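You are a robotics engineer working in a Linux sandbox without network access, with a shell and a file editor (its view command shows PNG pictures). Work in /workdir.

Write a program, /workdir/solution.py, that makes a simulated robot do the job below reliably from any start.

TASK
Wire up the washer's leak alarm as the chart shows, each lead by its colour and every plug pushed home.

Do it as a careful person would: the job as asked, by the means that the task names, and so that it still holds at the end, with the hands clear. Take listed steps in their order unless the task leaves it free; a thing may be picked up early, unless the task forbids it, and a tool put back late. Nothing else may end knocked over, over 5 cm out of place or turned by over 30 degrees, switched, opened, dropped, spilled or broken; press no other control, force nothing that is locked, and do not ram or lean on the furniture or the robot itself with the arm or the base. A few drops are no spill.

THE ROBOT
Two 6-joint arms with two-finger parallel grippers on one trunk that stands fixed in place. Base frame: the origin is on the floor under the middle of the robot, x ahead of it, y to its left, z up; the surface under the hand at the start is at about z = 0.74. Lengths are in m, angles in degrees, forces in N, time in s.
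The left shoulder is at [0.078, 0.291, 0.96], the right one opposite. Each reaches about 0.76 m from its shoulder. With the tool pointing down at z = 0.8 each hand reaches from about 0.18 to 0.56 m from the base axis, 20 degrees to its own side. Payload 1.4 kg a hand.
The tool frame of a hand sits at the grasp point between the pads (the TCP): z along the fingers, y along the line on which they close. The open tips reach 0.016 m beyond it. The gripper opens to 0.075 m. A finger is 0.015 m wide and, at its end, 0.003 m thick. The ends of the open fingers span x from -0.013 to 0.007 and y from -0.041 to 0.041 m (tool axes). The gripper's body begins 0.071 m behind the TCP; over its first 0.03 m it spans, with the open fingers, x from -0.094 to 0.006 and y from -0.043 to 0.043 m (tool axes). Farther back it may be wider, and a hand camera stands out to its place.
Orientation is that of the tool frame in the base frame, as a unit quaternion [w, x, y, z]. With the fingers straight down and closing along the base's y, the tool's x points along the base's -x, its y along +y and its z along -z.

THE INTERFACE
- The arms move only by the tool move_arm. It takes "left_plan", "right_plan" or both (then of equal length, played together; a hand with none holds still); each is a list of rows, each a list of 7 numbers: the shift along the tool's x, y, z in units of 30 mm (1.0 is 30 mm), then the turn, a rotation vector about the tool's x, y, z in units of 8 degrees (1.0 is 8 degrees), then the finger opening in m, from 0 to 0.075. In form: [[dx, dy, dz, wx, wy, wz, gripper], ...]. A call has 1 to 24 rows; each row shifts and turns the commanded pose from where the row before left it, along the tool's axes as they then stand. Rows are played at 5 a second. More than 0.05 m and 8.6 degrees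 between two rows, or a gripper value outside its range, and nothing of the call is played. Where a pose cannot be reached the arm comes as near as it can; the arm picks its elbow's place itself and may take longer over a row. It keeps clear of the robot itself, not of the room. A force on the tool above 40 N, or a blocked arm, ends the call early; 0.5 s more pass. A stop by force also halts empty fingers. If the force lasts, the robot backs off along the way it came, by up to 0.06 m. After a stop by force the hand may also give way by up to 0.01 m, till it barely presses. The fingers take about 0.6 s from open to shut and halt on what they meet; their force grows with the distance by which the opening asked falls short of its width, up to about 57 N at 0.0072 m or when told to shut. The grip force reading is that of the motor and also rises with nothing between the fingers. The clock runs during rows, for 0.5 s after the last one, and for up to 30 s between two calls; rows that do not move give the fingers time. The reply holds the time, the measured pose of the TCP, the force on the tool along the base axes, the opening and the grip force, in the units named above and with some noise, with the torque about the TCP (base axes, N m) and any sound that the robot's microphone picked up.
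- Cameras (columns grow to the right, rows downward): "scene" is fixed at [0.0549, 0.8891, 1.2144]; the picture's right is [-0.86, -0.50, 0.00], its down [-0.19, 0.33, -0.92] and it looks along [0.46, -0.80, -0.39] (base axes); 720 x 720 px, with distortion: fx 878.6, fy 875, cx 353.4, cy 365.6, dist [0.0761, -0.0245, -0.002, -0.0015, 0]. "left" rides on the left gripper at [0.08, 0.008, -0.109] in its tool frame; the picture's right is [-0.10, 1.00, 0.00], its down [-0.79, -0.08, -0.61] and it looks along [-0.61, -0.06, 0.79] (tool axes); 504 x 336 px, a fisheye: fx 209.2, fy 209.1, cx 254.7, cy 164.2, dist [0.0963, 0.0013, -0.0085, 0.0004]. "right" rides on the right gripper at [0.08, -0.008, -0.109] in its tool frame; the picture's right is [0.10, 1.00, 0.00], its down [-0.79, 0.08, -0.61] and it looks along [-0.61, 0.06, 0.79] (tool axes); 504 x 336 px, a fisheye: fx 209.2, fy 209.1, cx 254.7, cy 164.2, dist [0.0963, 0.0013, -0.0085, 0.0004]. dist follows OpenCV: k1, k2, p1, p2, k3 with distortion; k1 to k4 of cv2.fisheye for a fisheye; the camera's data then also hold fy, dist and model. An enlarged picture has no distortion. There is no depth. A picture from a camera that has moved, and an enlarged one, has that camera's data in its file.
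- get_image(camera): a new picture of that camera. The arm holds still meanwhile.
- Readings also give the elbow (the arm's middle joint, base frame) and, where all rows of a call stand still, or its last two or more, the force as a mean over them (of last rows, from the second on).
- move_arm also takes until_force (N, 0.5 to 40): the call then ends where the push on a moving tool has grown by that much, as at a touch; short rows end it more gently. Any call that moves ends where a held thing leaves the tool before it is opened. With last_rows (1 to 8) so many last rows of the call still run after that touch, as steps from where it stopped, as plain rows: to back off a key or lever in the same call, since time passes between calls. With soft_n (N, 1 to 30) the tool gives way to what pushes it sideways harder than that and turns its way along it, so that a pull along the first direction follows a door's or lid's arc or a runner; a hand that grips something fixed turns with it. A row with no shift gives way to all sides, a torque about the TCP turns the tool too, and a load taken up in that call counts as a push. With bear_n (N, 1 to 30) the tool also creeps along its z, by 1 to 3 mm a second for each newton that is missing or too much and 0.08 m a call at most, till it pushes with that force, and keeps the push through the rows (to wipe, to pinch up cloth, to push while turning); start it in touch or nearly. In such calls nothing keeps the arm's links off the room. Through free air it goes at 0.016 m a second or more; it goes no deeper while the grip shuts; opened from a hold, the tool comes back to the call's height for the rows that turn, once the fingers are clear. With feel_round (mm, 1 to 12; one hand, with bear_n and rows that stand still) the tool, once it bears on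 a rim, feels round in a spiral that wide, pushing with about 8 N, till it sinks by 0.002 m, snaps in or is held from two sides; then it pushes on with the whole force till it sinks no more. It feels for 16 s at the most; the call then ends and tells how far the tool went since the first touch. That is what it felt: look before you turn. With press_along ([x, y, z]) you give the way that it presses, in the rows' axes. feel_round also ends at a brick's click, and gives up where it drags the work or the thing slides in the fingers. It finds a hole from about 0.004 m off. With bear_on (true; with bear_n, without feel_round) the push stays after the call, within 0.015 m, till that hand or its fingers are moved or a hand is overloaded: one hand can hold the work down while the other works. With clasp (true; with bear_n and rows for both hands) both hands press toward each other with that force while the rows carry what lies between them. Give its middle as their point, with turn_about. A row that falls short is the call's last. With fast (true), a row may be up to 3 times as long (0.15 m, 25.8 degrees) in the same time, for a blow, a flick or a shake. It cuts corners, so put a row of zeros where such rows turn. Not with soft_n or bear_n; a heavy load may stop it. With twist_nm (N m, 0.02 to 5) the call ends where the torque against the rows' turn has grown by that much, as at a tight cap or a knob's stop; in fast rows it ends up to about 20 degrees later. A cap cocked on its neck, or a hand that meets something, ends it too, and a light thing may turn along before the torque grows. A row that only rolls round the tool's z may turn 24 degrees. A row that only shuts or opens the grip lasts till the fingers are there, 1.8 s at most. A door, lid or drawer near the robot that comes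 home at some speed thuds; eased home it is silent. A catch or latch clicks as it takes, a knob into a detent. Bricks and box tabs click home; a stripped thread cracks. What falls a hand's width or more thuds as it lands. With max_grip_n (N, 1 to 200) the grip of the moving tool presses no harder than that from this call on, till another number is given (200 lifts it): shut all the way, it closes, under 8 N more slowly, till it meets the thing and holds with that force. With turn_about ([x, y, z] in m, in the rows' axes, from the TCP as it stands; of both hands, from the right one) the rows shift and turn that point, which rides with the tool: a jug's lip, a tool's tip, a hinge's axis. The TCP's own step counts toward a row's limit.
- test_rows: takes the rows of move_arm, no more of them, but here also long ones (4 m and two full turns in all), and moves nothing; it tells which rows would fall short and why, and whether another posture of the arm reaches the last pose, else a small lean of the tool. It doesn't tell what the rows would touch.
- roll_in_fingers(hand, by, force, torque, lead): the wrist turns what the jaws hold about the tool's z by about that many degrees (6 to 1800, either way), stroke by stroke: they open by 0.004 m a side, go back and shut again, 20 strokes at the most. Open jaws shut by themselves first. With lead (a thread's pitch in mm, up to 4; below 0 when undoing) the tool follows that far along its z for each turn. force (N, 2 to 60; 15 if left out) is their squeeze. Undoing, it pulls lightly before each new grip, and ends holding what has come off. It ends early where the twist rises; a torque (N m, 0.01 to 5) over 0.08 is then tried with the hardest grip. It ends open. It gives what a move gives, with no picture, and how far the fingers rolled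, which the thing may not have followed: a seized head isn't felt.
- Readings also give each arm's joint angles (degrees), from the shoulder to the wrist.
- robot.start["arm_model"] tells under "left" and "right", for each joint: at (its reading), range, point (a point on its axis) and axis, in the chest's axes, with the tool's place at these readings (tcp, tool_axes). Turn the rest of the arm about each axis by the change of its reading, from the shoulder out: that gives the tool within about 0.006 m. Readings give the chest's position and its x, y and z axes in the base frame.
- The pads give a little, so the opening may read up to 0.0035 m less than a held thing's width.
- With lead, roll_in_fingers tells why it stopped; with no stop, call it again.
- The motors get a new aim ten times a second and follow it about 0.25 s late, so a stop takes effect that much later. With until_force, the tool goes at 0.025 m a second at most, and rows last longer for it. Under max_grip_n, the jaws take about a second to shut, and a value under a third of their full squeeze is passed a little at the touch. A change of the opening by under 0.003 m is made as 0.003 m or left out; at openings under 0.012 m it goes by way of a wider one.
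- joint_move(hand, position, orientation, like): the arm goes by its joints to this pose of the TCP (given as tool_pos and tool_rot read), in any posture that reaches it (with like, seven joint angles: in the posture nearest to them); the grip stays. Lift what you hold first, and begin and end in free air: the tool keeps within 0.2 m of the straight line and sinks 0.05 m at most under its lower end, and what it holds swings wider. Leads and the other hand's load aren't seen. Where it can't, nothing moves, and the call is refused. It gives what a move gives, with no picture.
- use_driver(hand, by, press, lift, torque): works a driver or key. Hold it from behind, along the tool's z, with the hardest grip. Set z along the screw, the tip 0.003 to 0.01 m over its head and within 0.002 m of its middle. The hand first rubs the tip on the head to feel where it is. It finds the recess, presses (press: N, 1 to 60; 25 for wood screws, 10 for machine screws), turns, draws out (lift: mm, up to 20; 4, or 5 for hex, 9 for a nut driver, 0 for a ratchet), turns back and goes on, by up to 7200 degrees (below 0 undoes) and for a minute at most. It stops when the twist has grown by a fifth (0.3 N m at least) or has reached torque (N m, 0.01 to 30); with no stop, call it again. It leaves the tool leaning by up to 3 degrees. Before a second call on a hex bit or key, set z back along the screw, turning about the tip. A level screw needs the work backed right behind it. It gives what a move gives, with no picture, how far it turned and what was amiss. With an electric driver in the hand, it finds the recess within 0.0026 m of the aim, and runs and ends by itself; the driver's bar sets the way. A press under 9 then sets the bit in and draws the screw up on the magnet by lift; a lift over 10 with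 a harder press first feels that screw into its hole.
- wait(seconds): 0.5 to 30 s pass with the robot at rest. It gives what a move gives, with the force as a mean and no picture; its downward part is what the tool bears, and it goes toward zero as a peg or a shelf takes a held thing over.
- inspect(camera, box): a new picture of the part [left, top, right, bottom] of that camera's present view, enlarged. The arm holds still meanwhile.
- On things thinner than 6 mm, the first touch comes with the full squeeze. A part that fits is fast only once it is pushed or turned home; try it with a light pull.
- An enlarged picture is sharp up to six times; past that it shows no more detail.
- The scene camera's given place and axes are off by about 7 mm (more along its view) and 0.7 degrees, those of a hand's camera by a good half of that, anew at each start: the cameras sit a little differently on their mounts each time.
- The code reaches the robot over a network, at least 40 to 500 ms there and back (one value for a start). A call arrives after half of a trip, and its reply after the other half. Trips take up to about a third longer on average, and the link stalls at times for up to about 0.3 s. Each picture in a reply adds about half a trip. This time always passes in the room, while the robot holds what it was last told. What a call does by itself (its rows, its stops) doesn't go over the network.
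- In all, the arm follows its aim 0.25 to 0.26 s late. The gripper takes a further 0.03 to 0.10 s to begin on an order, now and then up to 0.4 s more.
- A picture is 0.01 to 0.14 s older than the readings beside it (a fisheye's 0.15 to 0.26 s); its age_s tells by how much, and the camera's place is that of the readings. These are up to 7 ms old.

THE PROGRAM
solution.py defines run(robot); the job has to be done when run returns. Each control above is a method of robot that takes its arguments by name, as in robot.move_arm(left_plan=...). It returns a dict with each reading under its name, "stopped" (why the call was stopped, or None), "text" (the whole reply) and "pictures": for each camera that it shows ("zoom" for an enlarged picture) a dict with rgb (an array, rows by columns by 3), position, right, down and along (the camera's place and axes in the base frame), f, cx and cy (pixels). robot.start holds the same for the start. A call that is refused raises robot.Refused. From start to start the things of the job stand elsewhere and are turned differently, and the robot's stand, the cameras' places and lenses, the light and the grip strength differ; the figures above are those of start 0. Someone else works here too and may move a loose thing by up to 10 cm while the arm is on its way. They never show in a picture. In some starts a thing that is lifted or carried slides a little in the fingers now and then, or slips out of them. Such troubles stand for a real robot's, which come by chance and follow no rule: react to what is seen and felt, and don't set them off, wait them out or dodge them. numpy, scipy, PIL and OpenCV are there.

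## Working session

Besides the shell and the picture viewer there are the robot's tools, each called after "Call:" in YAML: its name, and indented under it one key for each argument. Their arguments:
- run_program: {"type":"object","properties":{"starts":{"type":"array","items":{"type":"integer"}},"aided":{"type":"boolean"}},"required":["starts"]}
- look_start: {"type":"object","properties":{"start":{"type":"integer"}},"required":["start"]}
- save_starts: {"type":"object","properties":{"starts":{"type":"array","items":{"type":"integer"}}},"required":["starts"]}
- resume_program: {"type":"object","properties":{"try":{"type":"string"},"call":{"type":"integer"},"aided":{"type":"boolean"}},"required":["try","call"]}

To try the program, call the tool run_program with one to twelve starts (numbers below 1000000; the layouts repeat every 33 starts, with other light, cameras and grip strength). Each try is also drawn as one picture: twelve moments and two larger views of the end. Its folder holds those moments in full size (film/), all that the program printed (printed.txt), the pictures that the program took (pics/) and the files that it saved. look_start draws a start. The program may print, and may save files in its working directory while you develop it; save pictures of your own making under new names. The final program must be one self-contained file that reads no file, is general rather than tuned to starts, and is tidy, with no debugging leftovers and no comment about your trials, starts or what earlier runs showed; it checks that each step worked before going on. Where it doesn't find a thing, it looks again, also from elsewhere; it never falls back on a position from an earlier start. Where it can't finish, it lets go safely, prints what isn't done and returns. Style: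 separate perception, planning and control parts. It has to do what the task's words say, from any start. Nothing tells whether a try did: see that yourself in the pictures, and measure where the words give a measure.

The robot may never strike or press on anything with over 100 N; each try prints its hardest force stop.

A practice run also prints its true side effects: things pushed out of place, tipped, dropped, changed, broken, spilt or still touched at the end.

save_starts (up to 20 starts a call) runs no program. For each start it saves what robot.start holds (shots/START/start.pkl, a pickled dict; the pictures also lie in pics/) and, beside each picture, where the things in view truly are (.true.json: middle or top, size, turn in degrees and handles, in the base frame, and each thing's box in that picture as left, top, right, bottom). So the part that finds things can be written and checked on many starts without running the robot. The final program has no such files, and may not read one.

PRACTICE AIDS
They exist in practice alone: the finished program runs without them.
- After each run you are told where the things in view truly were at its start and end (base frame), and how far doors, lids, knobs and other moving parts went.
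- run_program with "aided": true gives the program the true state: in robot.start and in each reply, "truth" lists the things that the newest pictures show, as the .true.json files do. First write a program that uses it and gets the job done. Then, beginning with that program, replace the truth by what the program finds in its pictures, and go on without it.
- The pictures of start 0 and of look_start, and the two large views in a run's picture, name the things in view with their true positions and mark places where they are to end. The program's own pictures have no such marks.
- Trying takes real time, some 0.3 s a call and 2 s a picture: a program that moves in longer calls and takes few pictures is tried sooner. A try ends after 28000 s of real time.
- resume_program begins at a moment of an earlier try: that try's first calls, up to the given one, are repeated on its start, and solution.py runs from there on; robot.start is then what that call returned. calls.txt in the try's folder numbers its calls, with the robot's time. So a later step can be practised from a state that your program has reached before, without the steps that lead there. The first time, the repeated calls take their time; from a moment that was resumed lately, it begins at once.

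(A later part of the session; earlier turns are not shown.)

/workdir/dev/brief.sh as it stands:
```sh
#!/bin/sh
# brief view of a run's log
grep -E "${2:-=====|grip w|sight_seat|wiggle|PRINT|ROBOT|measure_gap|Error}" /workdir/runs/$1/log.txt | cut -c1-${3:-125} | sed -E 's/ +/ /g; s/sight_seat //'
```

```bash
cd /workdir && ls runs | tail -30 && dev/brief.sh 053_start1013 2>/dev/null | head -120
```

```text
049_start41
049_start42
049_start64
049_start65
050_start33
051_start33
052_start1000
052_start1001
052_start1002
052_start1003
052_start1004
052_start1005
052_start1006
052_start1007
052_start1008
052_start1009
052_start1010
052_start1011
053_start1012
053_start1013
053_start1014
053_start1015
053_start1016
053_start1017
053_start1018
053_start1019
053_start1020
053_start1021
053_start1022
053_start1023
[26 p11] connect ===== blue -> cold valve left [0.392 0.114] yaw -12 tilt 30 behind 0.000
[34 p13] grip w 12.3 z 18.3 F [-1.7, 1.1, 7.0]
[41 p16] front [-32.1 -1.5 2.6] tip [-1.5 2.6] yp [0.1 0.1]
[45 p18] front [-10.4 6.4 1.2] tip [6.3 1.3] yp [-0.3 -0.5]
[52 p20] front [-18.1 3. 0.6] tip [3.1 0.5] yp [0.6 0.4]
[57 p22] front [-18.8 -1.2 -0.2] tip [-1.2 -0.3] yp [0.1 0.5]
[58 p22] wiggle F 6.0 [] encgap 6.2 w 12.3
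[60 p24] front [-6.2 -0.3 1.9] tip [-0.4 2.2] yp [-0.4 -1.3]
[61 p24] wiggle F 13 ['snap'] encgap 0.2 w 12.3
[62 p24] wiggle F 20 ['snap'] encgap -0.0 w 12.3
[67 p25] measure_gap 0.1
[69 p26] connect ===== blue -> controller cold left [0.373 0.018] yaw -40 tilt 30 behind 0.000
[77 p28] grip w 12.7 z 19.4 F [-1.1, 0.5, 5.0]
[84 p31] front [-32.5 1. 2.2] tip [1. 2.2] yp [-0.4 0.2]
[88 p33] front [-13.3 5.9 1.1] tip [5.9 1.1] yp [ 0. -0.2]
[95 p35] front [-16.7 2.3 -1.5] tip [ 2.3 -1.6] yp [0.2 0.3]
[101 p37] front [-18.7 0.2 -1.9] tip [ 0.1 -2. ] yp [-0.1 0.4]
[107 p39] front [-18.2 -0. -0.9] tip [-0.1 -0.9] yp [-0.1 -0.1]
[108 p39] wiggle F 6.0 [] encgap 6.7 w 12.5
[110 p41] front [-6.3 -1.1 0.1] tip [-1.1 0.3] yp [-0. -1.2]
[111 p41] wiggle F 13 ['snap'] encgap 0.4 w 12.5
[112 p41] wiggle F 20 ['snap'] encgap 0.3 w 12.5
[117 p42] measure_gap -0.3
[120 p43] connect ===== yellow -> controller siren right [ 0.417 -0.186] yaw 12 tilt 30 behind 0.000
[127 p45] grip w 12.2 z 18.8 F [-1.8, -1.7, 5.3]
[134 p48] front [-31.1 2.5 0.9] tip [2.4 0.9] yp [-0.2 0.2]
[138 p50] front [-14.5 -4.5 -0.1] tip [-4.4 -0.2] yp [0.4 0.4]
[145 p52] front [-16. -2.9 -0.8] tip [-2.9 -0.8] yp [-0.2 0.2]
[151 p54] front [-17.6 1.4 -1.4] tip [ 1.4 -1.3] yp [-0.2 -0.2]
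[157 p56] front [-17.1 2.2 0.9] tip [2.2 0.9] yp [ 0.1 -0.1]
[158 p56] wiggle F 6.0 [] encgap 6.8 w 12.3
[160 p58] front [-6.9 -0.1 0.2] tip [-0.1 0.4] yp [-0.1 -0.8]
[161 p58] wiggle F 13 [] encgap 4.6 w 12.2
[163 p60] front [-4.7 -0.1 0.3] tip [-0.1 0.4] yp [-0.1 -0.4]
[164 p60] wiggle F 16 [] encgap 3.6 w 12.2
[166 p62] front [-4.3 0. 0.2] tip [0.1 0.1] yp [0.2 0.1]
[167 p62] wiggle F 16 [] encgap 3.0 w 12.2
[169 p64] front [-2.9 -0. -0.5] tip [-0. 0.] yp [ 0.1 -2.1]
[170 p64] wiggle F 16 [] encgap 1.9 w 12.2
[172 p66] front [-1.8 -0.2 0.2] tip [-0.1 0.1] yp [0.1 0.5]
[173 p66] wiggle F 20 ['snap'] encgap 0.4 w 12.2
[174 p66] wiggle F 20 ['snap'] encgap 0.6 w 12.2
[179 p67] measure_gap 0.0
[181 p68] connect ===== yellow -> siren right [ 0.427 -0.264] yaw -40 tilt 30 behind 0.000
[189 p70] grip w 12.7 z 18.0 F [-0.9, -0.2, 5.4]
[196 p73] front [-30.3 1.8 1.6] tip [1.8 1.6] yp [ 0.3 -0.1]
[200 p75] front [-15. -5. -1.1] tip [-5. -1.3] yp [-0. 0.4]
[205 p77] front [-16.1 -2.6 -0.3] tip [-2.7 -0.3] yp [-0.3 -0.2]
[211 p79] front [-18. -0.2 -0.4] tip [-0.2 -0.4] yp [-0. 0.]
[212 p79] wiggle F 6.0 [] encgap 6.7 w 12.5
[214 p81] front [-6.7 0.9 -0.8] tip [ 0.8 -0.6] yp [-0.4 -0.8]
[215 p81] wiggle F 13 [] encgap 4.0 w 12.5
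[217 p83] front [-4.3 0.3 -0.5] tip [ 0.3 -0.5] yp [0.1 0.1]
[218 p83] wiggle F 16 ['snap'] encgap 0.1 w 12.5
[219 p83] wiggle F 20 ['snap'] encgap -0.4 w 12.5
[224 p84] measure_gap 0.1
[226 p85] connect ===== green -> sensor right [ 0.404 -0.122] yaw 4 tilt 30 behind 0.000
[233 p87] grip w 12.5 z 18.6 F [-2.3, -0.9, 8.2]
[240 p90] front [-32.4 -0.9 0.8] tip [-1.1 0.8] yp [-0.6 -0.1]
[244 p92] front [-15. -4.4 -1.6] tip [-4.3 -1.8] yp [0.2 0.6]
[250 p94] front [-17.7 -1.6 0.5] tip [-1.6 0.5] yp [-0.3 -0.2]
[256 p96] front [-17.4 1. 0.7] tip [1. 0.7] yp [ 0. -0.1]
[257 p96] wiggle F 6.0 [] encgap 7.4 w 12.3
[259 p98] front [-7.5 -0.1 -0.5] tip [-0.1 -0.3] yp [ 0. -0.6]
[260 p98] wiggle F 13 [] encgap 5.5 w 12.3
[262 p100] front [-5.7 -0.4 -0. ] tip [-0.4 -0.1] yp [-0.2 0.1]
[263 p100] wiggle F 16 ['snap'] encgap 1.1 w 12.3
[264 p100] wiggle F 20 ['snap'] encgap 1.1 w 12.3
[269 p101] measure_gap -0.4
[271 p102] connect ===== green -> controller sensor right [ 0.421 -0.108] yaw 40 tilt 30 behind 0.000
[278 p104] grip w 12.5 z 18.8 F [-0.8, -1.3, 7.6]
[285 p107] front [-32.9 0.6 0. ] tip [0.7 0.1] yp [ 0.2 -0.3]
[289 p109] front [-14.4 -5.4 -0.4] tip [-5.3 -0.5] yp [0.2 0.5]
[296 p111] front [-15.3 -2.1 0.2] tip [-2.2 0.3] yp [-0.4 -0.6]
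[299 p113] front [-19.4 -0.1 -0.9] tip [-0.1 -0.9] yp [0.2 0.1]
[300 p113] wiggle F 6.0 [] encgap 12.8 w 12.3
[302 p115] front [-14.1 2.8 -2.7] tip [ 2.9 -2.9] yp [0.6 0.5]
[309 p117] front [-17.5 -0.8 -0.3] tip [-0.9 -0.4] yp [-0.3 0. ]
[310 p117] wiggle F 6.0 [] encgap 6.6 w 12.3
[312 p119] front [-6.3 -0.1 -0.5] tip [-0.2 -0.2] yp [-0.2 -1.2]
[313 p119] wiggle F 13 [] encgap 4.2 w 12.3
[315 p121] front [-4.5 -0.4 0.2] tip [-0.3 0.2] yp [ 0.3 -0.1]
[316 p121] wiggle F 16 ['snap'] encgap 0.4 w 12.3
[317 p121] wiggle F 20 ['snap'] encgap 0.6 w 12.3
[322 p122] measure_gap -0.6
[331 p125] shift ===== red left [0.569 0.272] yaw -71 tilt 37 behind 0.120 TO [0.378 0.36 ] yaw -43 plug [0.49 0.31]
[339 p127] grip w 0.0 z 21.4 F [-2.6, 0.4, 7.3]
[343 p127] grip w 1.0 z 21.3 F [-3.2, -0.3, 5.1]
[357 p130] PRINT Trying again: no loose black plug was found that can be taken
[365 p133] PRINT Trying again: no loose black plug was found that can be taken
[368 p134] connect ===== red -> controller hot left [0.479 0.339] yaw 24 tilt 30 behind 0.000
[375 p136] grip w 12.3 z 18.6 F [-3.2, -0.2, 7.3]
[382 p139] front [-33.3 -0.5 1.6] tip [-0.5 1.6] yp [ 0. -0.]
[386 p141] front [-13. 4.9 0.1] tip [4.9 0.2] yp [-0. -0.4]
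[390 p143] front [-16. 1.6 -0.2] tip [ 1.7 -0. ] yp [ 0.3 -0.5]
[396 p145] front [-18.5 0.9 -2.8] tip [ 0.9 -2.9] yp [0.2 0.6]
[401 p147] front [-19. -0.3 -0.5] tip [-0.3 -0.5] yp [ 0. -0.]
[402 p147] wiggle F 6.0 [] encgap 12.9 w 12.3
[404 p149] front [-14.3 -4.8 2.8] tip [-5. 2.9] yp [-1. -0.4]
[411 p151] front [-18.9 0.4 -2.1] tip [ 0.3 -2.2] yp [-0.3 0.6]
[417 p153] front [-19.3 2.3 -1.9] tip [ 2.3 -2. ] yp [0.1 0.3]
[423 p155] front [-17.5 0.9 0.4] tip [0.9 0.5] yp [ 0.1 -0.4]
[424 p155] wiggle F 6.0 [] encgap 9.6 w 12.3
[426 p157] front [-10.2 -0.5 0.8] tip [-0.6 0.8] yp [-0.1 -0.3]
[427 p157] wiggle F 13 ['snap'] encgap 1.4 w 12.3
[428 p157] wiggle F 20 ['snap'] encgap 0.5 w 12.3
[434 p158] measure_gap -0.2
[448 p164] connect ===== red -> hot valve left [0.45 0.136] yaw -24 tilt 36 behind 0.000
[451 p165] PRINT Trying again: the red lead is not where it was seen
[461 p169] connect ===== red -> hot valve left [0.449 0.134] yaw -28 tilt 36 behind 0.000
[463 p170] PRINT Trying again: the red lead is not where it was seen
[492 p181] shift ===== red left [0.417 0.148] yaw -19 tilt 30 behind 0.040 TO [0.349 0.091] yaw 11 plug [0.39 0.09]
[495 p182] PRINT Trying again: the red lead is not where it was seen
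[497 p183] measure_gap inf
[499 p184] measure_gap inf
[501 p185] measure_gap inf
[504 p186] measure_gap -0.1
[515 p190] shift ===== red left [0.389 0.058] yaw -61 tilt 15 behind 0.060 TO [0.335 0.011] yaw -31 plug [ 0.39 -0.01]
[527 p193] grip w 2.9 z 25.9 F [0.5, 0.7, 1.3]
[536 p194] shift ===== red right [0.34 0.116] yaw 77 tilt 15 behind 0.110 TO [0.36 0.026] yaw 73 plug [0.39 0.13]
```

```bash
cd /workdir && dev/brief.sh 053_start1013 '=====|grip w|PRINT|ROBOT|measure_gap|Error|survey|plug_near|measure_plug' 190 | sed -n '26,140p'
```

```text
[226 p85] survey [ 0.37 -0.08] gre 0.404,-0.122 4 s1.42 c0.00; gre 0.406,-0.030 4 s1.41 c0.03
[226 p85] connect ===== green -> sensor right [ 0.404 -0.122] yaw 4 tilt 30 behind 0.000
[228 p86] measure_plug [ 0.4223 -0.1221 0.7455] [ 3.7 -1.9 0. ] d [ 5. 2. -1.4]
[230 p87] measure_plug [ 0.4215 -0.1224 0.7455] [ 3.7 -1.4 0.1] d [ 1.2 2.2 -1.4]
[233 p87] grip w 12.5 z 18.6 F [-2.3, -0.9, 8.2]
[269 p101] measure_gap -0.4
[271 p102] survey [ 0.36 -0.11] gre 0.421,-0.108 40 s1.42 c0.00
[271 p102] connect ===== green -> controller sensor right [ 0.421 -0.108] yaw 40 tilt 30 behind 0.000
[273 p103] measure_plug [ 0.4352 -0.0967 0.7464] [38.6 -1.2 0. ] d [ 3.3 3.8 -0.5]
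[275 p104] measure_plug [ 0.4334 -0.096 0.7461] [39. -0.7 0.1] d [-0.7 2.7 -0.8]
[278 p104] grip w 12.5 z 18.8 F [-0.8, -1.3, 7.6]
[322 p122] measure_gap -0.6
[325 p123] survey [0.34 0.08] 
[328 p124] survey [ 0.34 -0.05] bla 0.192,0.021 28 s0.84 c0.33
[331 p125] survey [0.63 0.32] red 0.670,0.238 20 s1.41 c0.00; red 0.701,0.150 16 s1.28 c0.00
[331 p125] shift ===== red left [0.569 0.272] yaw -71 tilt 37 behind 0.120 TO [0.378 0.36 ] yaw -43 plug [0.49 0.31]
[339 p127] grip w 0.0 z 21.4 F [-2.6, 0.4, 7.3]
[343 p127] grip w 1.0 z 21.3 F [-3.2, -0.3, 5.1]
[350 p127] survey [0.16 0.02] 
[352 p128] survey [0.34 0.08] red 0.534,0.278 24 s1.42 c0.00; red 0.365,0.308 160 s0.84 c0.05
[355 p129] survey [ 0.34 -0.05] bla 0.191,0.018 28 s0.90 c0.33
[357 p130] survey [ 0.34 -0.18] 
[357 p130] PRINT Trying again: no loose black plug was found that can be taken
[357 p130] survey [0.16 0.12] 
[359 p131] survey [ 0.34 -0.05] bla 0.195,0.023 24 s0.81 c0.31
[362 p132] survey [0.34 0.08] red 0.533,0.278 24 s1.42 c0.00; red 0.365,0.308 160 s0.83 c0.05
[365 p133] survey [ 0.34 -0.18] 
[365 p133] PRINT Trying again: no loose black plug was found that can be taken
[368 p134] survey [0.42 0.29] red 0.536,0.269 24 s1.41 c0.00; red 0.479,0.339 24 s1.40 c0.00
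[368 p134] connect ===== red -> controller hot left [0.479 0.339] yaw 24 tilt 30 behind 0.000
[370 p135] measure_plug [0.4867 0.3446 0.745 ] [22.8 -0.9 -0.1] d [ 0.2 -0.9 -1.9]
[372 p136] measure_plug [0.4863 0.3424 0.745 ] [22.4 -0.7 -0. ] d [ 3.2 -0.3 -1.9]
[375 p136] grip w 12.3 z 18.6 F [-3.2, -0.2, 7.3]
[434 p158] measure_gap -0.2
[437 p159] survey [0.46 0.2 ] 
[439 p160] survey [0.34 0.08] bla 0.200,0.001 -4 s0.99 c0.06
[441 p161] survey [0.63 0.32] 
[443 p162] survey [0.37 0.35] 
[446 p163] survey [ 0.36 -0.01] bla 0.201,0.044 96 s0.80 c0.38
[448 p164] survey [ 0.34 -0.05] bla 0.195,0.024 -12 s0.98 c0.12; red 0.450,0.136 -24 s1.08 c0.00
[448 p164] connect ===== red -> hot valve left [0.45 0.136] yaw -24 tilt 36 behind 0.000
[451 p165] plug_near NONE
[451 p165] PRINT Trying again: the red lead is not where it was seen
[453 p166] survey [0.42 0.24] red 0.435,0.028 -40 s0.92 c0.24
[455 p167] survey [0.34 0.08] 
[458 p168] survey [ 0.34 -0.05] bla 0.194,0.022 -8 s0.97 c0.10; red 0.449,0.134 -28 s1.06 c0.04
[461 p169] survey [0.37 0.35] 
[461 p169] connect ===== red -> hot valve left [0.449 0.134] yaw -28 tilt 36 behind 0.000
[463 p170] plug_near NONE
[463 p170] PRINT Trying again: the red lead is not where it was seen
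[465 p171] survey [0.42 0.13] 
[467 p172] survey [0.34 0.08] bla 0.192,0.133 24 s0.90 c0.36
[470 p173] survey [ 0.34 -0.05] bla 0.176,-0.062 -156 s0.83 c0.35
[473 p174] survey [0.37 0.35] 
[476 p175] survey [ 0.36 -0.01] 
[479 p176] survey [0.63 0.32] 
[482 p177] survey [ 0.34 -0.18] 
[484 p178] survey [ 0.63 -0.44] bla 0.634,-0.399 -12 s1.40 c0.00; bla 0.616,-0.490 -12 s1.39 c0.00
[486 p179] survey [ 0.37 -0.47] 
[489 p180] survey [0.34 0.08] 
[492 p181] survey [ 0.34 -0.05] bla 0.192,0.023 32 s0.85 c0.39; red 0.452,0.130 -32 s1.06 c0.08
[492 p181] shift ===== red left [0.417 0.148] yaw -19 tilt 30 behind 0.040 TO [0.349 0.091] yaw 11 plug [0.39 0.09]
[495 p182] PRINT Trying again: the red lead is not where it was seen
[497 p183] measure_gap inf
[499 p184] measure_gap inf
[501 p185] measure_gap inf
[504 p186] measure_gap -0.1
[507 p187] survey [0.42 0.23] red 0.429,0.014 -44 s1.00 c0.16
[509 p188] survey [0.34 0.08] bla 0.199,0.137 24 s0.90 c0.36
[512 p189] survey [ 0.34 -0.05] bla 0.178,-0.062 -156 s0.86 c0.34
[515 p190] survey [0.37 0.35] 
[515 p190] shift ===== red left [0.389 0.058] yaw -61 tilt 15 behind 0.060 TO [0.335 0.011] yaw -31 plug [ 0.39 -0.01]
[527 p193] grip w 2.9 z 25.9 F [0.5, 0.7, 1.3]
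[536 p194] survey [0.37 0.1 ] red 0.408,0.183 8 s1.39 c0.22; red 0.405,0.023 124 s0.91 c0.18
[536 p194] shift ===== red right [0.34 0.116] yaw 77 tilt 15 behind 0.110 TO [0.36 0.026] yaw 73 plug [0.39 0.13]
[546 p196] grip w 1.6 z 21.7 F [-0.3, 0.2, 4.5]
[556 p197] survey [0.35 0.28] red 0.350,0.159 28 s1.42 c0.24
[556 p197] shift ===== red left [0.35 0.159] yaw 28 tilt 15 behind 0.000 TO [0.412 0.091] yaw -2 plug [0.41 0.09]
[558 p198] measure_plug [0.3584 0.1708 0.7459] [26.9 0.8 0.1] d [ 2. 3.5 -1. ]
[562 p199] measure_plug [0.3595 0.1703 0.7448] [26.7 -0.8 0.1] d [ 3.5 3.7 -2.1]
[564 p200] measure_plug [0.3597 0.171 0.7448] [26.6 -0.9 0.1] d [ 5. 4.5 -2.1]
[567 p200] grip w 13.3 z 19.3 F [-0.7, 0.7, 8.0]
[576 p201] survey [0.35 0.23] red 0.378,0.184 32 s1.40 c0.00
[576 p201] connect ===== red -> hot valve left [0.378 0.184] yaw 32 tilt 30 behind 0.000
[578 p202] measure_plug [0.3871 0.1945 0.7449] [30.9 -1.1 -0.1] d [ 8.1 1.8 -2. ]
[580 p203] measure_plug [0.3874 0.1956 0.7451] [31.1 -1. -0. ] d [ 3.4 -0.1 -1.8]
[583 p203] grip w 12.7 z 18.3 F [-4.9, -0.2, 17.0]
[621 p217] measure_gap -0.0
[621 p217] survey [0.16 0.04] 
[623 p218] survey [0.34 0.08] bla 0.200,0.137 24 s0.92 c0.31
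[626 p219] survey [ 0.34 -0.05] bla 0.201,-0.055 -96 s0.83 c0.40
[628 p220] survey [ 0.34 -0.18] 
[628 p220] shift ===== black right [0.203 0.034] yaw 85 tilt 15 behind 0.090 TO [ 0.399 -0.007] yaw 17 plug [ 0.31 -0.03]
[629 p220] ROBOT move_arm ["right hand out of reach, approached as far as the arm can: row 19 (row 19: the arm would meet the robot's body; short by 0.005 m and 2.0 degrees)"]
[630 p220] PRINT Trying again: the right arm fell short
[632 p221] measure_gap inf
[634 p222] measure_gap inf
[636 p223] measure_gap inf
[638 p224] measure_gap inf
[640 p225] measure_gap inf
[642 p226] measure_gap inf
[642 p226] survey [0.17 0.14] 
[645 p227] survey [0.34 0.08] bla 0.202,0.138 24 s0.95 c0.26
[648 p228] survey [ 0.34 -0.05] bla 0.181,-0.062 -156 s0.88 c0.33
[650 p229] survey [ 0.34 -0.18] 
[650 p229] PRINT Trying again: no loose black plug was found that can be taken
[650 p229] survey [0.16 0.04] 
[653 p230] survey [0.34 0.08] 
[656 p231] survey [ 0.34 -0.05] 
[658 p232] survey [ 0.34 -0.18] 
[661 p233] survey [0.38 0.35] 
[663 p234] survey [0.63 0.32] 
[666 p235] survey [ 0.37 -0.47] 
[668 p236] survey [ 0.63 -0.44] bla 0.619,-0.486 -8 s1.40 c0.00; bla 0.635,-0.394 -8 s1.35 c0.00
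[668 p236] shift ===== black right [ 0.585 -0.391] yaw -9 tilt 15 behind 0.050 TO [ 0.36 -0.364] yaw -9 plug [ 0.41 -0.37]
```

```bash
cd /workdir && cat src/h_job.py
```

```text
LEAD_PLACES = [(-150, 130), (-150, -130), (-120, 400), (-120, -420), (140, 370), (140, -390), (-150, 0)]
AIM_OFFSETS = np.array([(0, 0), (0, 0), (0, 0), (0, -2), (0, 2), (2, 0), (-2, 0), (0, -4), (0, 4)]) * MM
PUSHES = [(13, 0), (16, 0), (16, -2.5), (16, 2.5), (20, 0), (20, -3), (20, 3), (24, 0)]  # force, pitch in degrees
TOUCH, LIGHT_PUSH, LIGHT_PULL, FIRM_PULL = 2.5, 6.0, 4.0, 16.0
SNUG_GAP, HOME_GAP = 1.2 * MM, 2.3 * MM  # the most that a plug seems to stand out at the very end, and when latched
MOST_STEPS = 60


class Job:
    """Does the wiring step by step, each from a fresh look."""

    def __init__(self, robot):
        self.arms = [Arm(robot, side) for side in ("left", "right")]
        self.parked = set()
        self.doubtful, self.pushed_again = set(), set()  # sockets
        self.scene = None
        self.fresh, self.last_seen = [], {}
        self.failures, self.shifts, self.dead_ends = Counter(), Counter(), Counter()

    # ---- getting about

    def arm_of(self, hand):
        return next(arm for arm in self.arms if arm.hand is hand)

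    @staticmethod
    def parking(arm, tilt=35, height=0.26, inward=0.0):
        side = 1 if arm.side == "left" else -1
        return Pose(tool_axes(-side * inward, np.radians(tilt)), [0.27, side * (0.42 - inward / 3), TABLE_Z + height])

    def go(self, arm, q, holding=False):
        stops = self.scene.route(arm.hand, arm.q, q, holding)
        if stops is None:
            raise Setback(f"no free way for the {arm.side} arm")
        arm.move(stops, step=0.025 if holding else 0.035, rest=2)

    def park(self, arm):
        if arm not in self.parked:
            self.go(arm, arm.joints(self.parking(arm)))
            self.parked.add(arm)

    def travel(self, arm, q):
        for other in self.arms:
            if other is not arm:
                self.park(other)
        self.parked.discard(arm)
        self.go(arm, q)

    def pictures_of(self, point, half_size, distances, elevations, yaw=0.0, hands=None):
        """Pictures of the surroundings of a point, from one viewpoint after the other."""
        corners = np.array([(x, y, z) for x in (-1, 1) for y in (-1, 1) for z in (-1, 1)]) * half_size
        for hand, q in self.scene.viewpoints(point, distances, elevations, yaw, hands):
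            arm = self.arm_of(hand)
            try:
                self.travel(arm, q)
            except Setback:
                continue
            yield arm, arm.look(point + corners @ rot(UP * yaw).T)

    # ---- getting to know the place

    def learn_fingers(self, arm):
        for tilt, height in ((0, 0.21), (-12, 0.18), (10, 0.15)):
            arm.reach(self.parking(arm, tilt, height), rest=2)
            picture = arm.look(arm.pose(np.array([(6, y, z) for y in (-50, 50) for z in (-25, 30)]) * MM), 10)
            fingers = fit_fingers(picture, arm.hand.fingers, arm.width)
            if fingers is not None:
                arm.hand.fingers = fingers
                break
        arm.reach(self.parking(arm), rest=1)
        self.parked.add(arm)

    def find_board(self):
        hands = [arm.hand for arm in self.arms]

        def assume(siren):
            self.scene = Scene(Calibration(hands, siren - [0.01, SOCKETS["siren"].y * MM, 0]))

        for inward, arm in product((0.0, 0.4, 0.7), self.arms[::-1]):
            if inward:
                self.parked.discard(arm)
                arm.reach(self.parking(arm, inward=inward), rest=2)
            siren = spot_siren(arm.look())
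            if siren is None:
                continue
            assume(siren)
            for looker, picture in self.pictures_of(siren, (0.03, 0.13, 0.06), (0.27, 0.33), (35, 45)):
                nearer = spot_siren(picture)
                assume(siren if nearer is None else nearer)
                if self.sight_board(looker, [picture], search=True):
                    return
        raise Setback("the board was not found")

    def sight_board(self, arm, pictures, search=False):
        """Takes in a sighting of the board's front; returns the board's pose as this hand now finds it."""
        camera, board = pictures[0].pose, self.scene.board
        ahead = camera.R @ unit(np.r_[(np.array(pictures[0].rgb.shape[:2]) / 2 - pictures[0].centre)
                                      / pictures[0].focal, 1])
        pivot = camera.p + ahead * (board.R[:, 0] @ (board.p - camera.p)) / (board.R[:, 0] @ ahead)
        guesses = [(0, 0)] + [(turn, shift) for shift in (0, 0.03, -0.03) for turn in (0, 0.15, -0.15) if search]
        for turn, shift in guesses:
            guess = Pose(rot(UP * turn), pivot + [shift, 0, 0]) @ Pose(p=-pivot) @ board
            fit = locate_face(pictures, camera.inv @ guess, *((30.0, 0.12) if search else (15.0, 0.04)))
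            local = fit and self.scene.calibration.update(arm.hand, pictures[0].q, fit)
            if local:
                return arm.hand.camera(pictures[0].q) @ local
        return None

    def calibrate(self):
        """Has both cameras see the board, from as far across as each comfortably gets."""
        left, right = self.arms
        for arm, places in ((right, (0.0, -0.08, -0.16, -0.22)), (left, (0.15, 0.1, 0.05)), (left, (0.0, 0.05, 0.1))):
            points = [self.scene.board([0, y, 0.01]) for y in places]
            pictures = (picture for point in points for _, picture in self.pictures_of(
                point, (0.0, 0.11, 0.05), (0.25, 0.3), (45, 35), yaw_of(point - arm.chain.shoulder) / 2, [arm.hand]))
            if not any(self.sight_board(arm, [picture], search=True) for picture in pictures):
                raise Setback(f"the {arm.side} camera did not find the board")

    def study_chart(self):
        for y in (0.0, -0.12, 0.12):
            middle = self.scene.board([0.24, y, 0.11])
            for arm, picture in self.pictures_of(middle, (0.05, 0.36, 0.14), (0.5, 0.44), (32, 26, 22)):
                chart = locate_chart(picture, self.scene.board)
                if chart is not None:
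                    picture = arm.look(chart(chart_points((-220, 220), (0, 280)).reshape(-1, 3)))
                    self.scene.chart = locate_chart(picture, self.scene.board) or chart
                    self.scene.wiring = read_chart(picture, self.scene.chart) or {}
                    if self.scene.wiring:
                        return
        raise Setback("the chart could not be read")

    # ---- finding leads

    def survey(self, point, turn=0.0):
        """Looks at the table round a point and notes the plugs that lie there."""
        point = np.r_[point[:2], TABLE_Z]
        for _, picture in self.pictures_of(point, (0.14, 0.19, 0), (0.37, 0.31), (74, 66, 58, 50, 42, 35), turn):
            view = TopView(picture, point, 0.23, self.scene.solids())
            self.scene.views = [view] + self.scene.views[:11]
            self.scene.overlaps |= view.overlaps()
            self.fresh += [plug for colour in self.scene.wiring for plug in view.plugs(colour)]
            for colour in self.scene.wiring:
                if self.plugs(colour):
                    self.last_seen[colour] = np.mean([plug.middle for plug in self.plugs(colour)], 0)
            return

    def plugs(self, colour):
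        return distinct([plug for plug in self.fresh if plug.colour == colour])[:len(self.scene.sockets(colour))]

    def search(self, colour):
        """Looks, from ever more places, until the loose plugs of this colour are seen or their place can be told."""
        near = self.last_seen.get(colour, self.scene.seat(self.scene.wiring[colour][1]).p)
        places = sorted((self.scene.board([x * MM, y * MM, 0]) for x, y in LEAD_PLACES),
                        key=lambda place: np.linalg.norm(place - near))
        turns = np.roll([0.0, 0.5, -0.5], self.failures[colour] // 2)
        outward = 0.1 * np.sign(self.scene.board.inv(near)[1]) * (self.failures[colour] % 2)
        first = [(near + [-0.03, outward, 0], turns[0])] if colour in self.last_seen else []
        looks = first + [(place, turn) for turn in turns for place in places]
        for count, (place, turn) in enumerate(looks):
            plugs = [plug for plug in self.plugs(colour) if plug.score > (1.15 if count < 4 else 0)]
            if len(plugs) == len(self.scene.sockets(colour)) or (plugs and count >= 2):
                break
            if count == 4 and (ends := self.cable_ends(colour)):
                return ends
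            self.survey(place, turn)
        return self.plugs(colour)

    def cable_ends(self, colour):
        """Follows the cable of a half plugged lead to where its loose plug should be."""
        for socket in self.scene.sockets(colour, True):
            seat = self.scene.seat(socket)
            self.survey(seat([-0.13, 0, 0]))
            end = self.scene.views[0].far_end(colour, seat)
            if end is not None:
                return [end]
        return []

    # ---- taking and moving leads

    def take(self, colour, grasp):
        """Shuts the fingers on a handle, steering by close looks. Returns the arm and the grasp as it was made."""
        arm = self.arm_of(grasp.hand)
        self.fresh = []
        self.scene.snags.append(grasp.handle.point)
        self.travel(arm, arm.joints(grasp_pose(grasp).shifted(HOVER * UP)))
        for count in range(4):
            grasp = self.refined(arm, colour, grasp)
            above = grasp_pose(grasp).shifted(0.02 * UP)
            if count and abs(above.inv(arm.pose.p)[1]) < 2.5 * MM:
                break
            arm.reach(above, step=0.012, rest=1)
            arm.settle(above, np.array([1.5, 1.5, 3]) * MM, tries=2)
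        self.touch_down(arm, grasp_pose(grasp))
        self.pinch(arm, grasp.handle)
        return arm, grasp

    def refined(self, arm, colour, grasp):
        handle = grasp.handle
        picture = arm.look(handle.point + patch((-45, 40), (45,)) @ rot(UP * grasp.yaw).T)
        if handle.behind:
            view = TopView(picture, handle.point, 0.08, self.scene.solids())
            found = view.cable_near(colour, handle.point, handle.yaw)
        else:
            found = plug_near(picture, colour, handle.point, handle.yaw, self.scene.solids())
        if found is None:
            raise Setback(f"the {colour} lead is not where it was seen")
        point, yaw = found
        grasp = grasp._replace(handle=handle._replace(point=point, yaw=yaw), yaw=grasp.yaw + wrap(yaw - handle.yaw))
        if self.scene.clearance([grasp_pose(grasp)]) < 2 * MM:
            raise Setback(f"no room for the fingers at the {colour} lead")
        return grasp

    @staticmethod
    def touch_down(arm, pose):
        """Lowers the fingers through this pose until their tips stand on the table."""
        for depth in np.array([2, 6, 10, 14]) * MM:
            before = arm.pose.p[2]
            arm.reach(pose.shifted(-depth * UP), step=0.007, rest=1, free=False)
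            lag = arm.pose.p[2] - pose.p[2] + depth
            if lag > 6 * MM or (lag > 2.5 * MM and before - arm.pose.p[2] < 2 * MM):
                break
        if arm.pose.p[2] > pose.p[2] + 8 * MM:
            raise Setback("the fingers came down on something")

    def pinch(self, arm, handle):
        """Shuts the fingers; if they slide over a cable, once more from lower down."""
        arm.grip(0.0)
        least, most = CABLE_WIDTHS if handle.behind else PLUG_WIDTHS
        if handle.behind and arm.width < least:
            lower = arm.pose.shifted(-5 * MM * UP)
            arm.grip(OPEN)
            arm.reach(lower, lower.shifted(-5 * MM * UP), step=0.005, rest=1, free=False)
            arm.grip(0.0)
        if not least < arm.width < most:
            raise Setback("the fingers did not get a clean hold")

    @staticmethod
    def has_room(arm, pose):
        q = arm.hand.solve(pose, arm.q, 0.03)
        return q is not None and arm.hand.trunk_gap(q) > 4 * MM

    def lift(self, arm, backward, pull):
        """Draws the lead back from under what may lie on it, then raises it."""
        drawn = arm.pose.shifted(pull * backward + 6 * MM * UP)
        if self.scene.clearance([drawn]) < 3 * MM or not self.has_room(arm, drawn):
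            drawn = arm.pose.shifted(6 * MM * UP)
        with suppress(Stopped):
            arm.reach(arm.pose.shifted(4 * MM * UP), free=False)
        arm.reach(drawn, drawn.shifted((HOVER - 4 * MM) * UP), step=0.012, rest=2)

    def let_go(self, arm):
        arm.grip(OPEN)
        for away in (HOVER * UP - 0.01 * heading(yaw_of(arm.pose.R[:, 1]) - np.pi / 2), HOVER * UP, [-0.03, 0, 0.03]):
            if self.has_room(arm, arm.pose.shifted(away)):
                arm.reach(arm.pose.shifted(away), step=0.015, free=False)
                return

    def put_down(self, arm):
        """Lays what the fingers still hold on the table, clear of the board."""
        pose, back = arm.pose, -self.scene.board.R[:, 0]
        drop = pose(FINGER_TIP)[2] - TABLE_Z - 0.002
        for distance in np.arange(0, 0.2, 0.02) if arm.width > 0.0005 and drop > 0.012 else ():
            over = pose.shifted(distance * back)
            if self.scene.clearance([over, over.shifted(-drop * UP)], FULL_HAND) > 0.04:
                arm.reach(over, over.shifted(-drop * UP), step=0.015, free=False)
                break

    def withdraw(self):
        """After a setback: frees both hands and gets them off the table."""
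        for arm in self.arms:
            if not arm.opening:
                with suppress(Setback):
                    self.put_down(arm)
            if not arm.opening or arm.pose.p[2] < TABLE_Z + 0.055:
                with suppress(Setback):
                    self.let_go(arm)

    def shift(self, colour, grasp, final, place):
        """Moves a plug, by its body or by its cable, to a better place."""
        arm, _ = self.take(colour, grasp)
        self.scene.missed_places.append(place)
        goal, backward = grasp_pose(final).shifted(3 * MM * UP), -heading(grasp.handle.yaw)
        way = (goal.p - arm.pose.p) @ backward
        self.lift(arm, backward, np.clip(way, 0.0, 0.06))
        self.go(arm, arm.joints(goal.shifted(HOVER * UP)), holding=not grasp.handle.behind)
        arm.reach(goal, step=0.015, free=False)
        self.let_go(arm)
        self.last_seen[colour] = (place + grasp.handle.point + grasp.handle.behind * heading(grasp.handle.yaw)) / 2

    # ---- plugging in

    @staticmethod
    def look_at_held(arm, hold):
        picture = arm.look((arm.pose @ hold.pose)(patch((-32, 36), (10,))))
        if not PLUG_WIDTHS[0] < arm.width < PLUG_WIDTHS[1]:
            raise Setback(f"the {hold.colour} plug is no longer properly held")
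        hold.update(picture)
        return picture

    def sight_seat(self, arm, hold, socket):
        """Looks at the held plug and the board together. Returns the seat as the hand now finds it."""
        seat = self.scene.seat(socket)
        close = self.look_at_held(arm, hold)
        board = self.sight_board(arm, [arm.look(seat(SOCKET_SURROUNDINGS)), close])
< truncated lines 304-328 >
...(arm, hold, socket, self.sight_seat(arm, hold, socket))
        for offset in AIM_OFFSETS:
            seat = self.line_up(arm, hold, socket, seat, offset)
            steps = [(aiming(seat, hold, standoff * MM, offset), 0) for standoff in (2, 0, -2, -4)]
            self.wiggle(arm, hold, aiming(seat, hold, -5 * MM, offset), seat, LIGHT_PUSH, steps)
            seat = self.sight_seat(arm, hold, socket)
            depth, aside, _ = (seat.inv @ arm.pose)(hold.tip)
            if not self.entered(arm, hold, seat) and depth > 0.5 * MM and abs(aside) < 1.2 * MM:
                self.wiggle(arm, hold, arm.pose.shifted(2 * MM * seat.R[:, 0]), seat, PUSHES[0][0])
                seat = self.sight_seat(arm, hold, socket)
            if arm.snapped or self.entered(arm, hold, seat):
                height = (seat.inv @ arm.pose)(hold.tip)[2]
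                hold.raise_tip(np.clip(height, -MM, MM) - height)
                return seat
            arm.reach(arm.pose.shifted(-9 * MM * seat.R[:, 0]), step=0.005, free=False)
        raise Setback(f"the {hold.colour} plug did not go into the {socket} socket")

    def line_up(self, arm, hold, socket, seat, offset):
        """Brings the pin's tip just in front of the socket, or so much off it. Returns the seat."""
        for _ in range(3):
            arm.reach(aiming(seat, hold, 4 * MM, offset), step=0.005, rest=1)
            arm.settle(aiming(seat, hold, 4 * MM, offset), np.array([1.5, 0.5, 0.5]) * MM, tries=3)
            seat = self.sight_seat(arm, hold, socket)
            if np.hypot(*(seat.inv @ arm.pose)(hold.tip)[1:] - offset) < 1.3 * MM:
                break
        return seat

    @staticmethod
    def entered(arm, hold, seat):
        depth, *aside = (seat.inv @ arm.pose)(hold.tip)
        return depth > 1.8 * MM + max(np.hypot(*aside) - 1.5 * MM, 0)

    @staticmethod
    def wiggle(arm, hold, pose, seat, force, approach=()):
        """One push along the socket from a pose of the fingers, with a small circling so that the pin cannot jam."""
        pivot = hold.pose([0.002, 0, 0])

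        def leaning(turn):
            axes = rot(seat.R @ turn) @ pose.R
            return Pose(axes, pose(pivot) - axes @ pivot)

        lean = np.radians(1.5 if force < 18 else 1.1)
        steps = [(pose, force * share / 3) for share in (1, 2, 3)]
        steps += [(leaning(lean * np.array([0, np.sin(phase), np.cos(phase)])), force)
                  for phase in np.arange(10) * 2 * np.pi / 5]
        steps += [(pose, force * share / 3) for share in (2, 1, 0, 0)]
        with suppress(Stopped):
            arm.press([*approach, *steps], pivot, seat.R[:, 0])

    def press_home(self, arm, hold, socket, seat):
        """Pushes ever harder until the plug is heard to snap in, or else holds against a light pull."""
        for force, pitch in PUSHES:
            if arm.snapped:
                break
            if not self.entered(arm, hold, seat):
                raise Missed(f"the {hold.colour} plug came out of the {socket} socket")
            gap = np.clip(-(seat.inv @ arm.pose @ hold.pose).p[0] - 4 * MM, 0, 6 * MM)
            pose = seat @ Pose(rot([0, np.radians(pitch), 0]), [-gap, 0, 0]) @ hold.pose.inv
            self.wiggle(arm, hold, pose, seat, force)
            if not arm.snapped:
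                seat = self.sight_seat(arm, hold, socket)
        if arm.snapped:
            self.wiggle(arm, hold, seat @ hold.pose.inv, seat, max(force, 20))  # the latch takes short of the end
            return arm.snapped
        self.wiggle(arm, hold, seat @ hold.pose.inv, seat, -LIGHT_PULL)
        seat = self.sight_seat(arm, hold, socket)
        return (seat.inv @ arm.pose @ hold.pose).p[0] > -1.5 * MM

    def take_plug(self, colour, grasp):
        """Takes a plug by the rear half of its body. Returns the arm and the hold."""
        arm, grasp = self.take(colour, grasp)
        pose, middle = grasp_pose(grasp), grasp.handle.point
        for attempt in range(4):
            if attempt:
                arm.grip(OPEN)
                arm.reach(arm.pose.shifted(6 * MM * UP), pose.shifted(6 * MM * UP), step=0.007, free=False)
                self.touch_down(arm, pose)
                self.pinch(arm, grasp.handle)
            hold = Hold(colour, lying_hold(arm.pose, middle))
            if hold.entangled(self.look_at_held(arm, hold)):
                raise Setback(f"another lead is caught above the {colour} plug")
            middle = (arm.pose @ hold.pose)([-BODY_LENGTH / 2 * MM, 0, 0])
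            if 6.5 * MM < setback_of(hold) < 16 * MM:
                return arm, hold
            pose = pose.shifted(np.clip(0.8 * (setback_of(hold) - GRIP_SETBACK), -6 * MM, 6 * MM) * heading(grasp.yaw))
        raise Setback(f"the {colour} plug does not sit well in the fingers")

    def connect(self, colour, grasp, socket):
        arm, hold = self.take_plug(colour, grasp)
        self.lift(arm, -heading(grasp.yaw), 0.015)
        self.doubtful.add(socket)
        self.finish_push(arm, hold, socket, self.enter(arm, hold, socket))

    def finish_push(self, arm, hold, socket, seat):
        self.scene.plugged[socket] = False
        try:
            home = self.press_home(arm, hold, socket, seat)
        except Missed:
            del self.scene.plugged[socket]
            raise
        except Setback:
            home = False
        self.let_go(arm)
        self.check(socket, home)

    def check(self, socket, was_home):
        """Looks whether a plug is in this socket and still home, and notes that. Returns how far it stands out."""
        seat, gaps = self.scene.seat(socket), []
        most = HOME_GAP if socket in self.pushed_again else SNUG_GAP
        colour = next(colour for colour, sockets in self.scene.wiring.items() if socket in sockets)
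        for turn in (0.0, 0.4, -0.4, 0.2, -0.2):
            for arm, picture in self.pictures_of(seat([-0.01, 0, 0.005]), (0.035, 0.08, 0.02), (0.24,),
                                                 (60, 54, 48, 42), yaw_of(seat.R[:, 0]) + turn):
                board = self.sight_board(arm, [picture])
                if board is not None:
                    camera = arm.hand.camera(picture.q)
                    gaps.append(measure_gap(picture, colour, camera.inv @ self.scene.seat(socket, board)))
                break
            if len(gaps) == 3 or min(gaps, default=np.inf) < (most if was_home else np.inf):
                break
        if not gaps:
            raise Setback(f"the {socket} socket could not be seen")
        self.doubtful.discard(socket)
        self.scene.plugged[socket] = was_home and min(gaps) < most
        if min(gaps) == np.inf:
            del self.scene.plugged[socket]
        return min(gaps)

    def take_from_socket(self, colour, socket, gap):
        """Shuts the fingers on a plug that stands so far out of this socket. Returns the arm, the hold and the seat."""
        seat = self.scene.seat(socket)
        arm = min(self.arms, key=lambda each: abs(each.chain.shoulder[1] - seat.p[1]))

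        def grasp_at(seat):
            yaw = yaw_of(seat.R[:, 0])
            return Grasp(arm.hand, Handle(seat([-gap - BODY_LENGTH / 2 * MM, 0, -0.002]), yaw, 0.0), yaw, GRIP_TILTS[0])

        self.travel(arm, arm.joints(grasp_pose(grasp_at(seat)).shifted(0.035 * UP)))
        for _ in range(3):
            seat = self.scene.seat(socket, self.sight_board(arm, [arm.look(seat(SOCKET_SURROUNDINGS))]))
            above = grasp_pose(grasp_at(seat)).shifted(0.022 * UP)
            if np.linalg.norm(above.p - arm.pose.p) < 2.5 * MM:
                break
            arm.reach(above, step=0.012, rest=1)
            arm.settle(above, np.array([1.5, 1.5, 2]) * MM, tries=2)
        arm.reach(grasp_pose(grasp_at(seat)), step=0.007, rest=1, free=False)
        arm.settle(grasp_pose(grasp_at(seat)), np.array([3, 3, 1.5]) * MM, tries=2)
        self.pinch(arm, grasp_at(seat).handle)
        try:
            seat = self.scene.seat(socket, self.sight_board(arm, [arm.look(seat(SOCKET_SURROUNDINGS))]))
        except Setback:
            self.let_go(arm)
            raise
        plug = arm.pose.inv @ seat
        x, _, z = plug([-gap - BODY_LENGTH / 2 * MM, 0, 0])
        return arm, Hold(colour, held_pose(x, z, np.arctan2(plug.R[2, 0], -plug.R[0, 0]))), seat

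    def push_again(self, colour, socket):
        """Pushes a plug that is in its socket but not known to be home."""
        gap = self.check(socket, False)
        if socket in self.scene.plugged:
            self.pushed_again.add(socket)
            arm, hold, seat = self.take_from_socket(colour, socket, gap)
            self.finish_push(arm, hold, socket, seat)

    def draw_out(self, colour, socket):
        """Unplugs a lead whose loose plug cannot be got at, drags that into the open, and plugs the lead in again."""
        arm, hold, seat = self.take_from_socket(colour, socket, 0.0)
        self.scene.plugged[socket] = False
        self.wiggle(arm, hold, seat @ hold.pose.inv, seat, -FIRM_PULL)
        arm.reach(aiming(seat, hold, 0.03), step=0.007, rest=2)
        self.look_at_held(arm, hold)
        away = -np.sign(seat.inv(self.last_seen[colour])[1])
        poses = [aiming(seat, hold, 0.08, (away * distance, 0.015)) for distance in (0.2, 0.15, 0.1, 0.05, 0.0)]
        arm.reach(*[pose for pose in poses[::-1] if self.has_room(arm, pose)], step=0.012)
        self.finish_push(arm, hold, socket, self.enter(arm, hold, socket))

    # ---- the whole job

    def next_colour(self):
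        """A lead that is begun; else one that lies near and on top, and will not hang over other loose plugs."""
        scene = self.scene

        def cost(colour):
            seen, span = self.last_seen.get(colour), scene.span(colour)
            far = seen is None or abs(scene.board.inv(seen)[1] + 0.04) > 0.33
            total = 0.5 * far + np.ptp(span) + 0.4 * self.failures[colour] - 2 * len(scene.sockets(colour, True))
            total += min(sum(scene.trouble(plug, body_of(plug)) for plug in self.plugs(colour)), 0.25)
            for other in scene.wiring:
                if other != colour and scene.sockets(other):
                    total += 0.5 * ((other, colour) in scene.overlaps)
                    for plug in self.plugs(other):
                        covered = np.abs(span - scene.board.inv(plug.middle)[1]).min() < 0.025
                        total += 0.1 * covered + 0.2 * scene.pens(colour, other, plug.middle)
            return total

        return min((colour for colour in scene.wiring if scene.sockets(colour)), key=cost, default=None)

    def step(self, colour):
        """Plugs in one end of this lead, or else brings it to where it can be taken."""
        if self.dead_ends[colour] >= 3 and self.scene.sockets(colour, True):
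            self.dead_ends[colour] = 0
            return self.draw_out(colour, *self.scene.sockets(colour, True))
        plugs = self.search(colour)
        stranded = self.shifts[colour] < 3 and any(self.scene.behind_board(plug.middle) for plug in plugs)
        plan = None if stranded else self.scene.plan_connection(plugs, 0.06 + 0.05 * self.shifts[colour])
        if plan is None:
            shift = (self.scene.plan_shift([best_traced(plug, self.fresh) for plug in plugs])
                     or self.scene.plan_shift(self.cable_ends(colour)))
            if shift is not None:
                self.shifts[colour] += 1
                return self.shift(colour, *shift)
            plan = self.scene.plan_connection(plugs, 1.0)
        if plan is None:
            self.fresh = []
            self.dead_ends[colour] += 1
            raise Setback(f"no loose {colour} plug was found that can be taken")
        self.shifts[colour] = self.dead_ends[colour] = 0
        grasp, socket = plan
        for other in plugs:
            if np.linalg.norm(other.middle - grasp.handle.point) > 0.02:
                self.last_seen[colour] = 0.75 * other.middle + 0.25 * self.scene.seat(socket)([-0.15, 0, 0])
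        self.connect(colour, grasp, socket)
        self.scene.snags, self.scene.missed_places = [], []

    def learn_hands(self):
        for arm in self.arms:
            self.learn_fingers(arm)
            arm.opening = OPEN

    def look_round(self):
        for x, y in LEAD_PLACES[:2]:
            self.survey(self.scene.board([x * MM, y * MM, 0]))

    def prepare(self):
        for stage in (self.learn_hands, self.find_board, self.calibrate, self.study_chart, self.look_round):
            for tries_left in (2, 1, 0):
                try:
                    stage()
                    break
                except Setback as setback:
                    if not tries_left:
                        raise
                    print(f"Trying again: {setback}")

    def undone(self):
        """The colour and socket of each plug that is not known to be home."""
        return [(colour, socket) for colour, sockets in self.scene.wiring.items() for socket in sockets
                if not self.scene.plugged.get(socket)]

    def settle_doubts(self):
        for socket in [socket for socket in SOCKETS if socket in self.doubtful]:
            with suppress(Setback):
                self.check(socket, self.scene.plugged.get(socket, False))
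        self.doubtful.clear()

    def work(self):
        for _ in range(MOST_STEPS):
            loose = [(colour, socket) for colour, socket in self.undone() if socket in self.scene.plugged]
            colour = loose[0][0] if loose else self.next_colour()
            for arm in self.arms:
                arm.sounds.clear()
            try:
                if loose:
                    self.push_again(*loose[0])
                else:
                    self.step(colour)
            except Setback as setback:
                print(f"Trying again: {setback}")
                self.withdraw()
                self.failures[colour] += 1
                if self.failures[colour] % 3 == 0:
                    self.doubtful.update(self.scene.wiring[colour])
            if not self.undone() or any("pop" in arm.sounds for arm in self.arms):
                self.doubtful.update(self.scene.plugged)
            self.settle_doubts()
            if not self.undone():
                return

    def finish(self):
        """Gets both hands clear and tells how far the job has got."""
        if self.scene is not None:
            self.withdraw()
            for arm in self.arms:
                with suppress(Setback):
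                    self.park(arm)
        if self.scene is None or not self.scene.wiring:
            print("Not done: no lead is plugged in.")
        elif self.undone():
            print("Not done: " + ", ".join(f"the {colour} plug at {socket}" for colour, socket in self.undone()))
        else:
            print("All leads are plugged in as the chart shows.")


def run(robot):
    job = Job(robot)
    try:
        job.prepare()
        job.work()
    except Setback as setback:
        print(f"Stopped: {setback}")
    job.finish()
```

```bash
cd /workdir && cat dev/pics.py && python dev/pics.py 053_start1013 124 160 164 165 219 220
```

```text
exec(open('/workdir/dev/lib.py').read())
R=Run(sys.argv[1]); ns=[int(a) for a in sys.argv[2:]]
c=min(len(ns),5 if len(ns)>8 else 4); w=1600//max(c,3)
grid([up(R.pic(n)) for n in ns],'view/a.png',c,w,w,ns)
```

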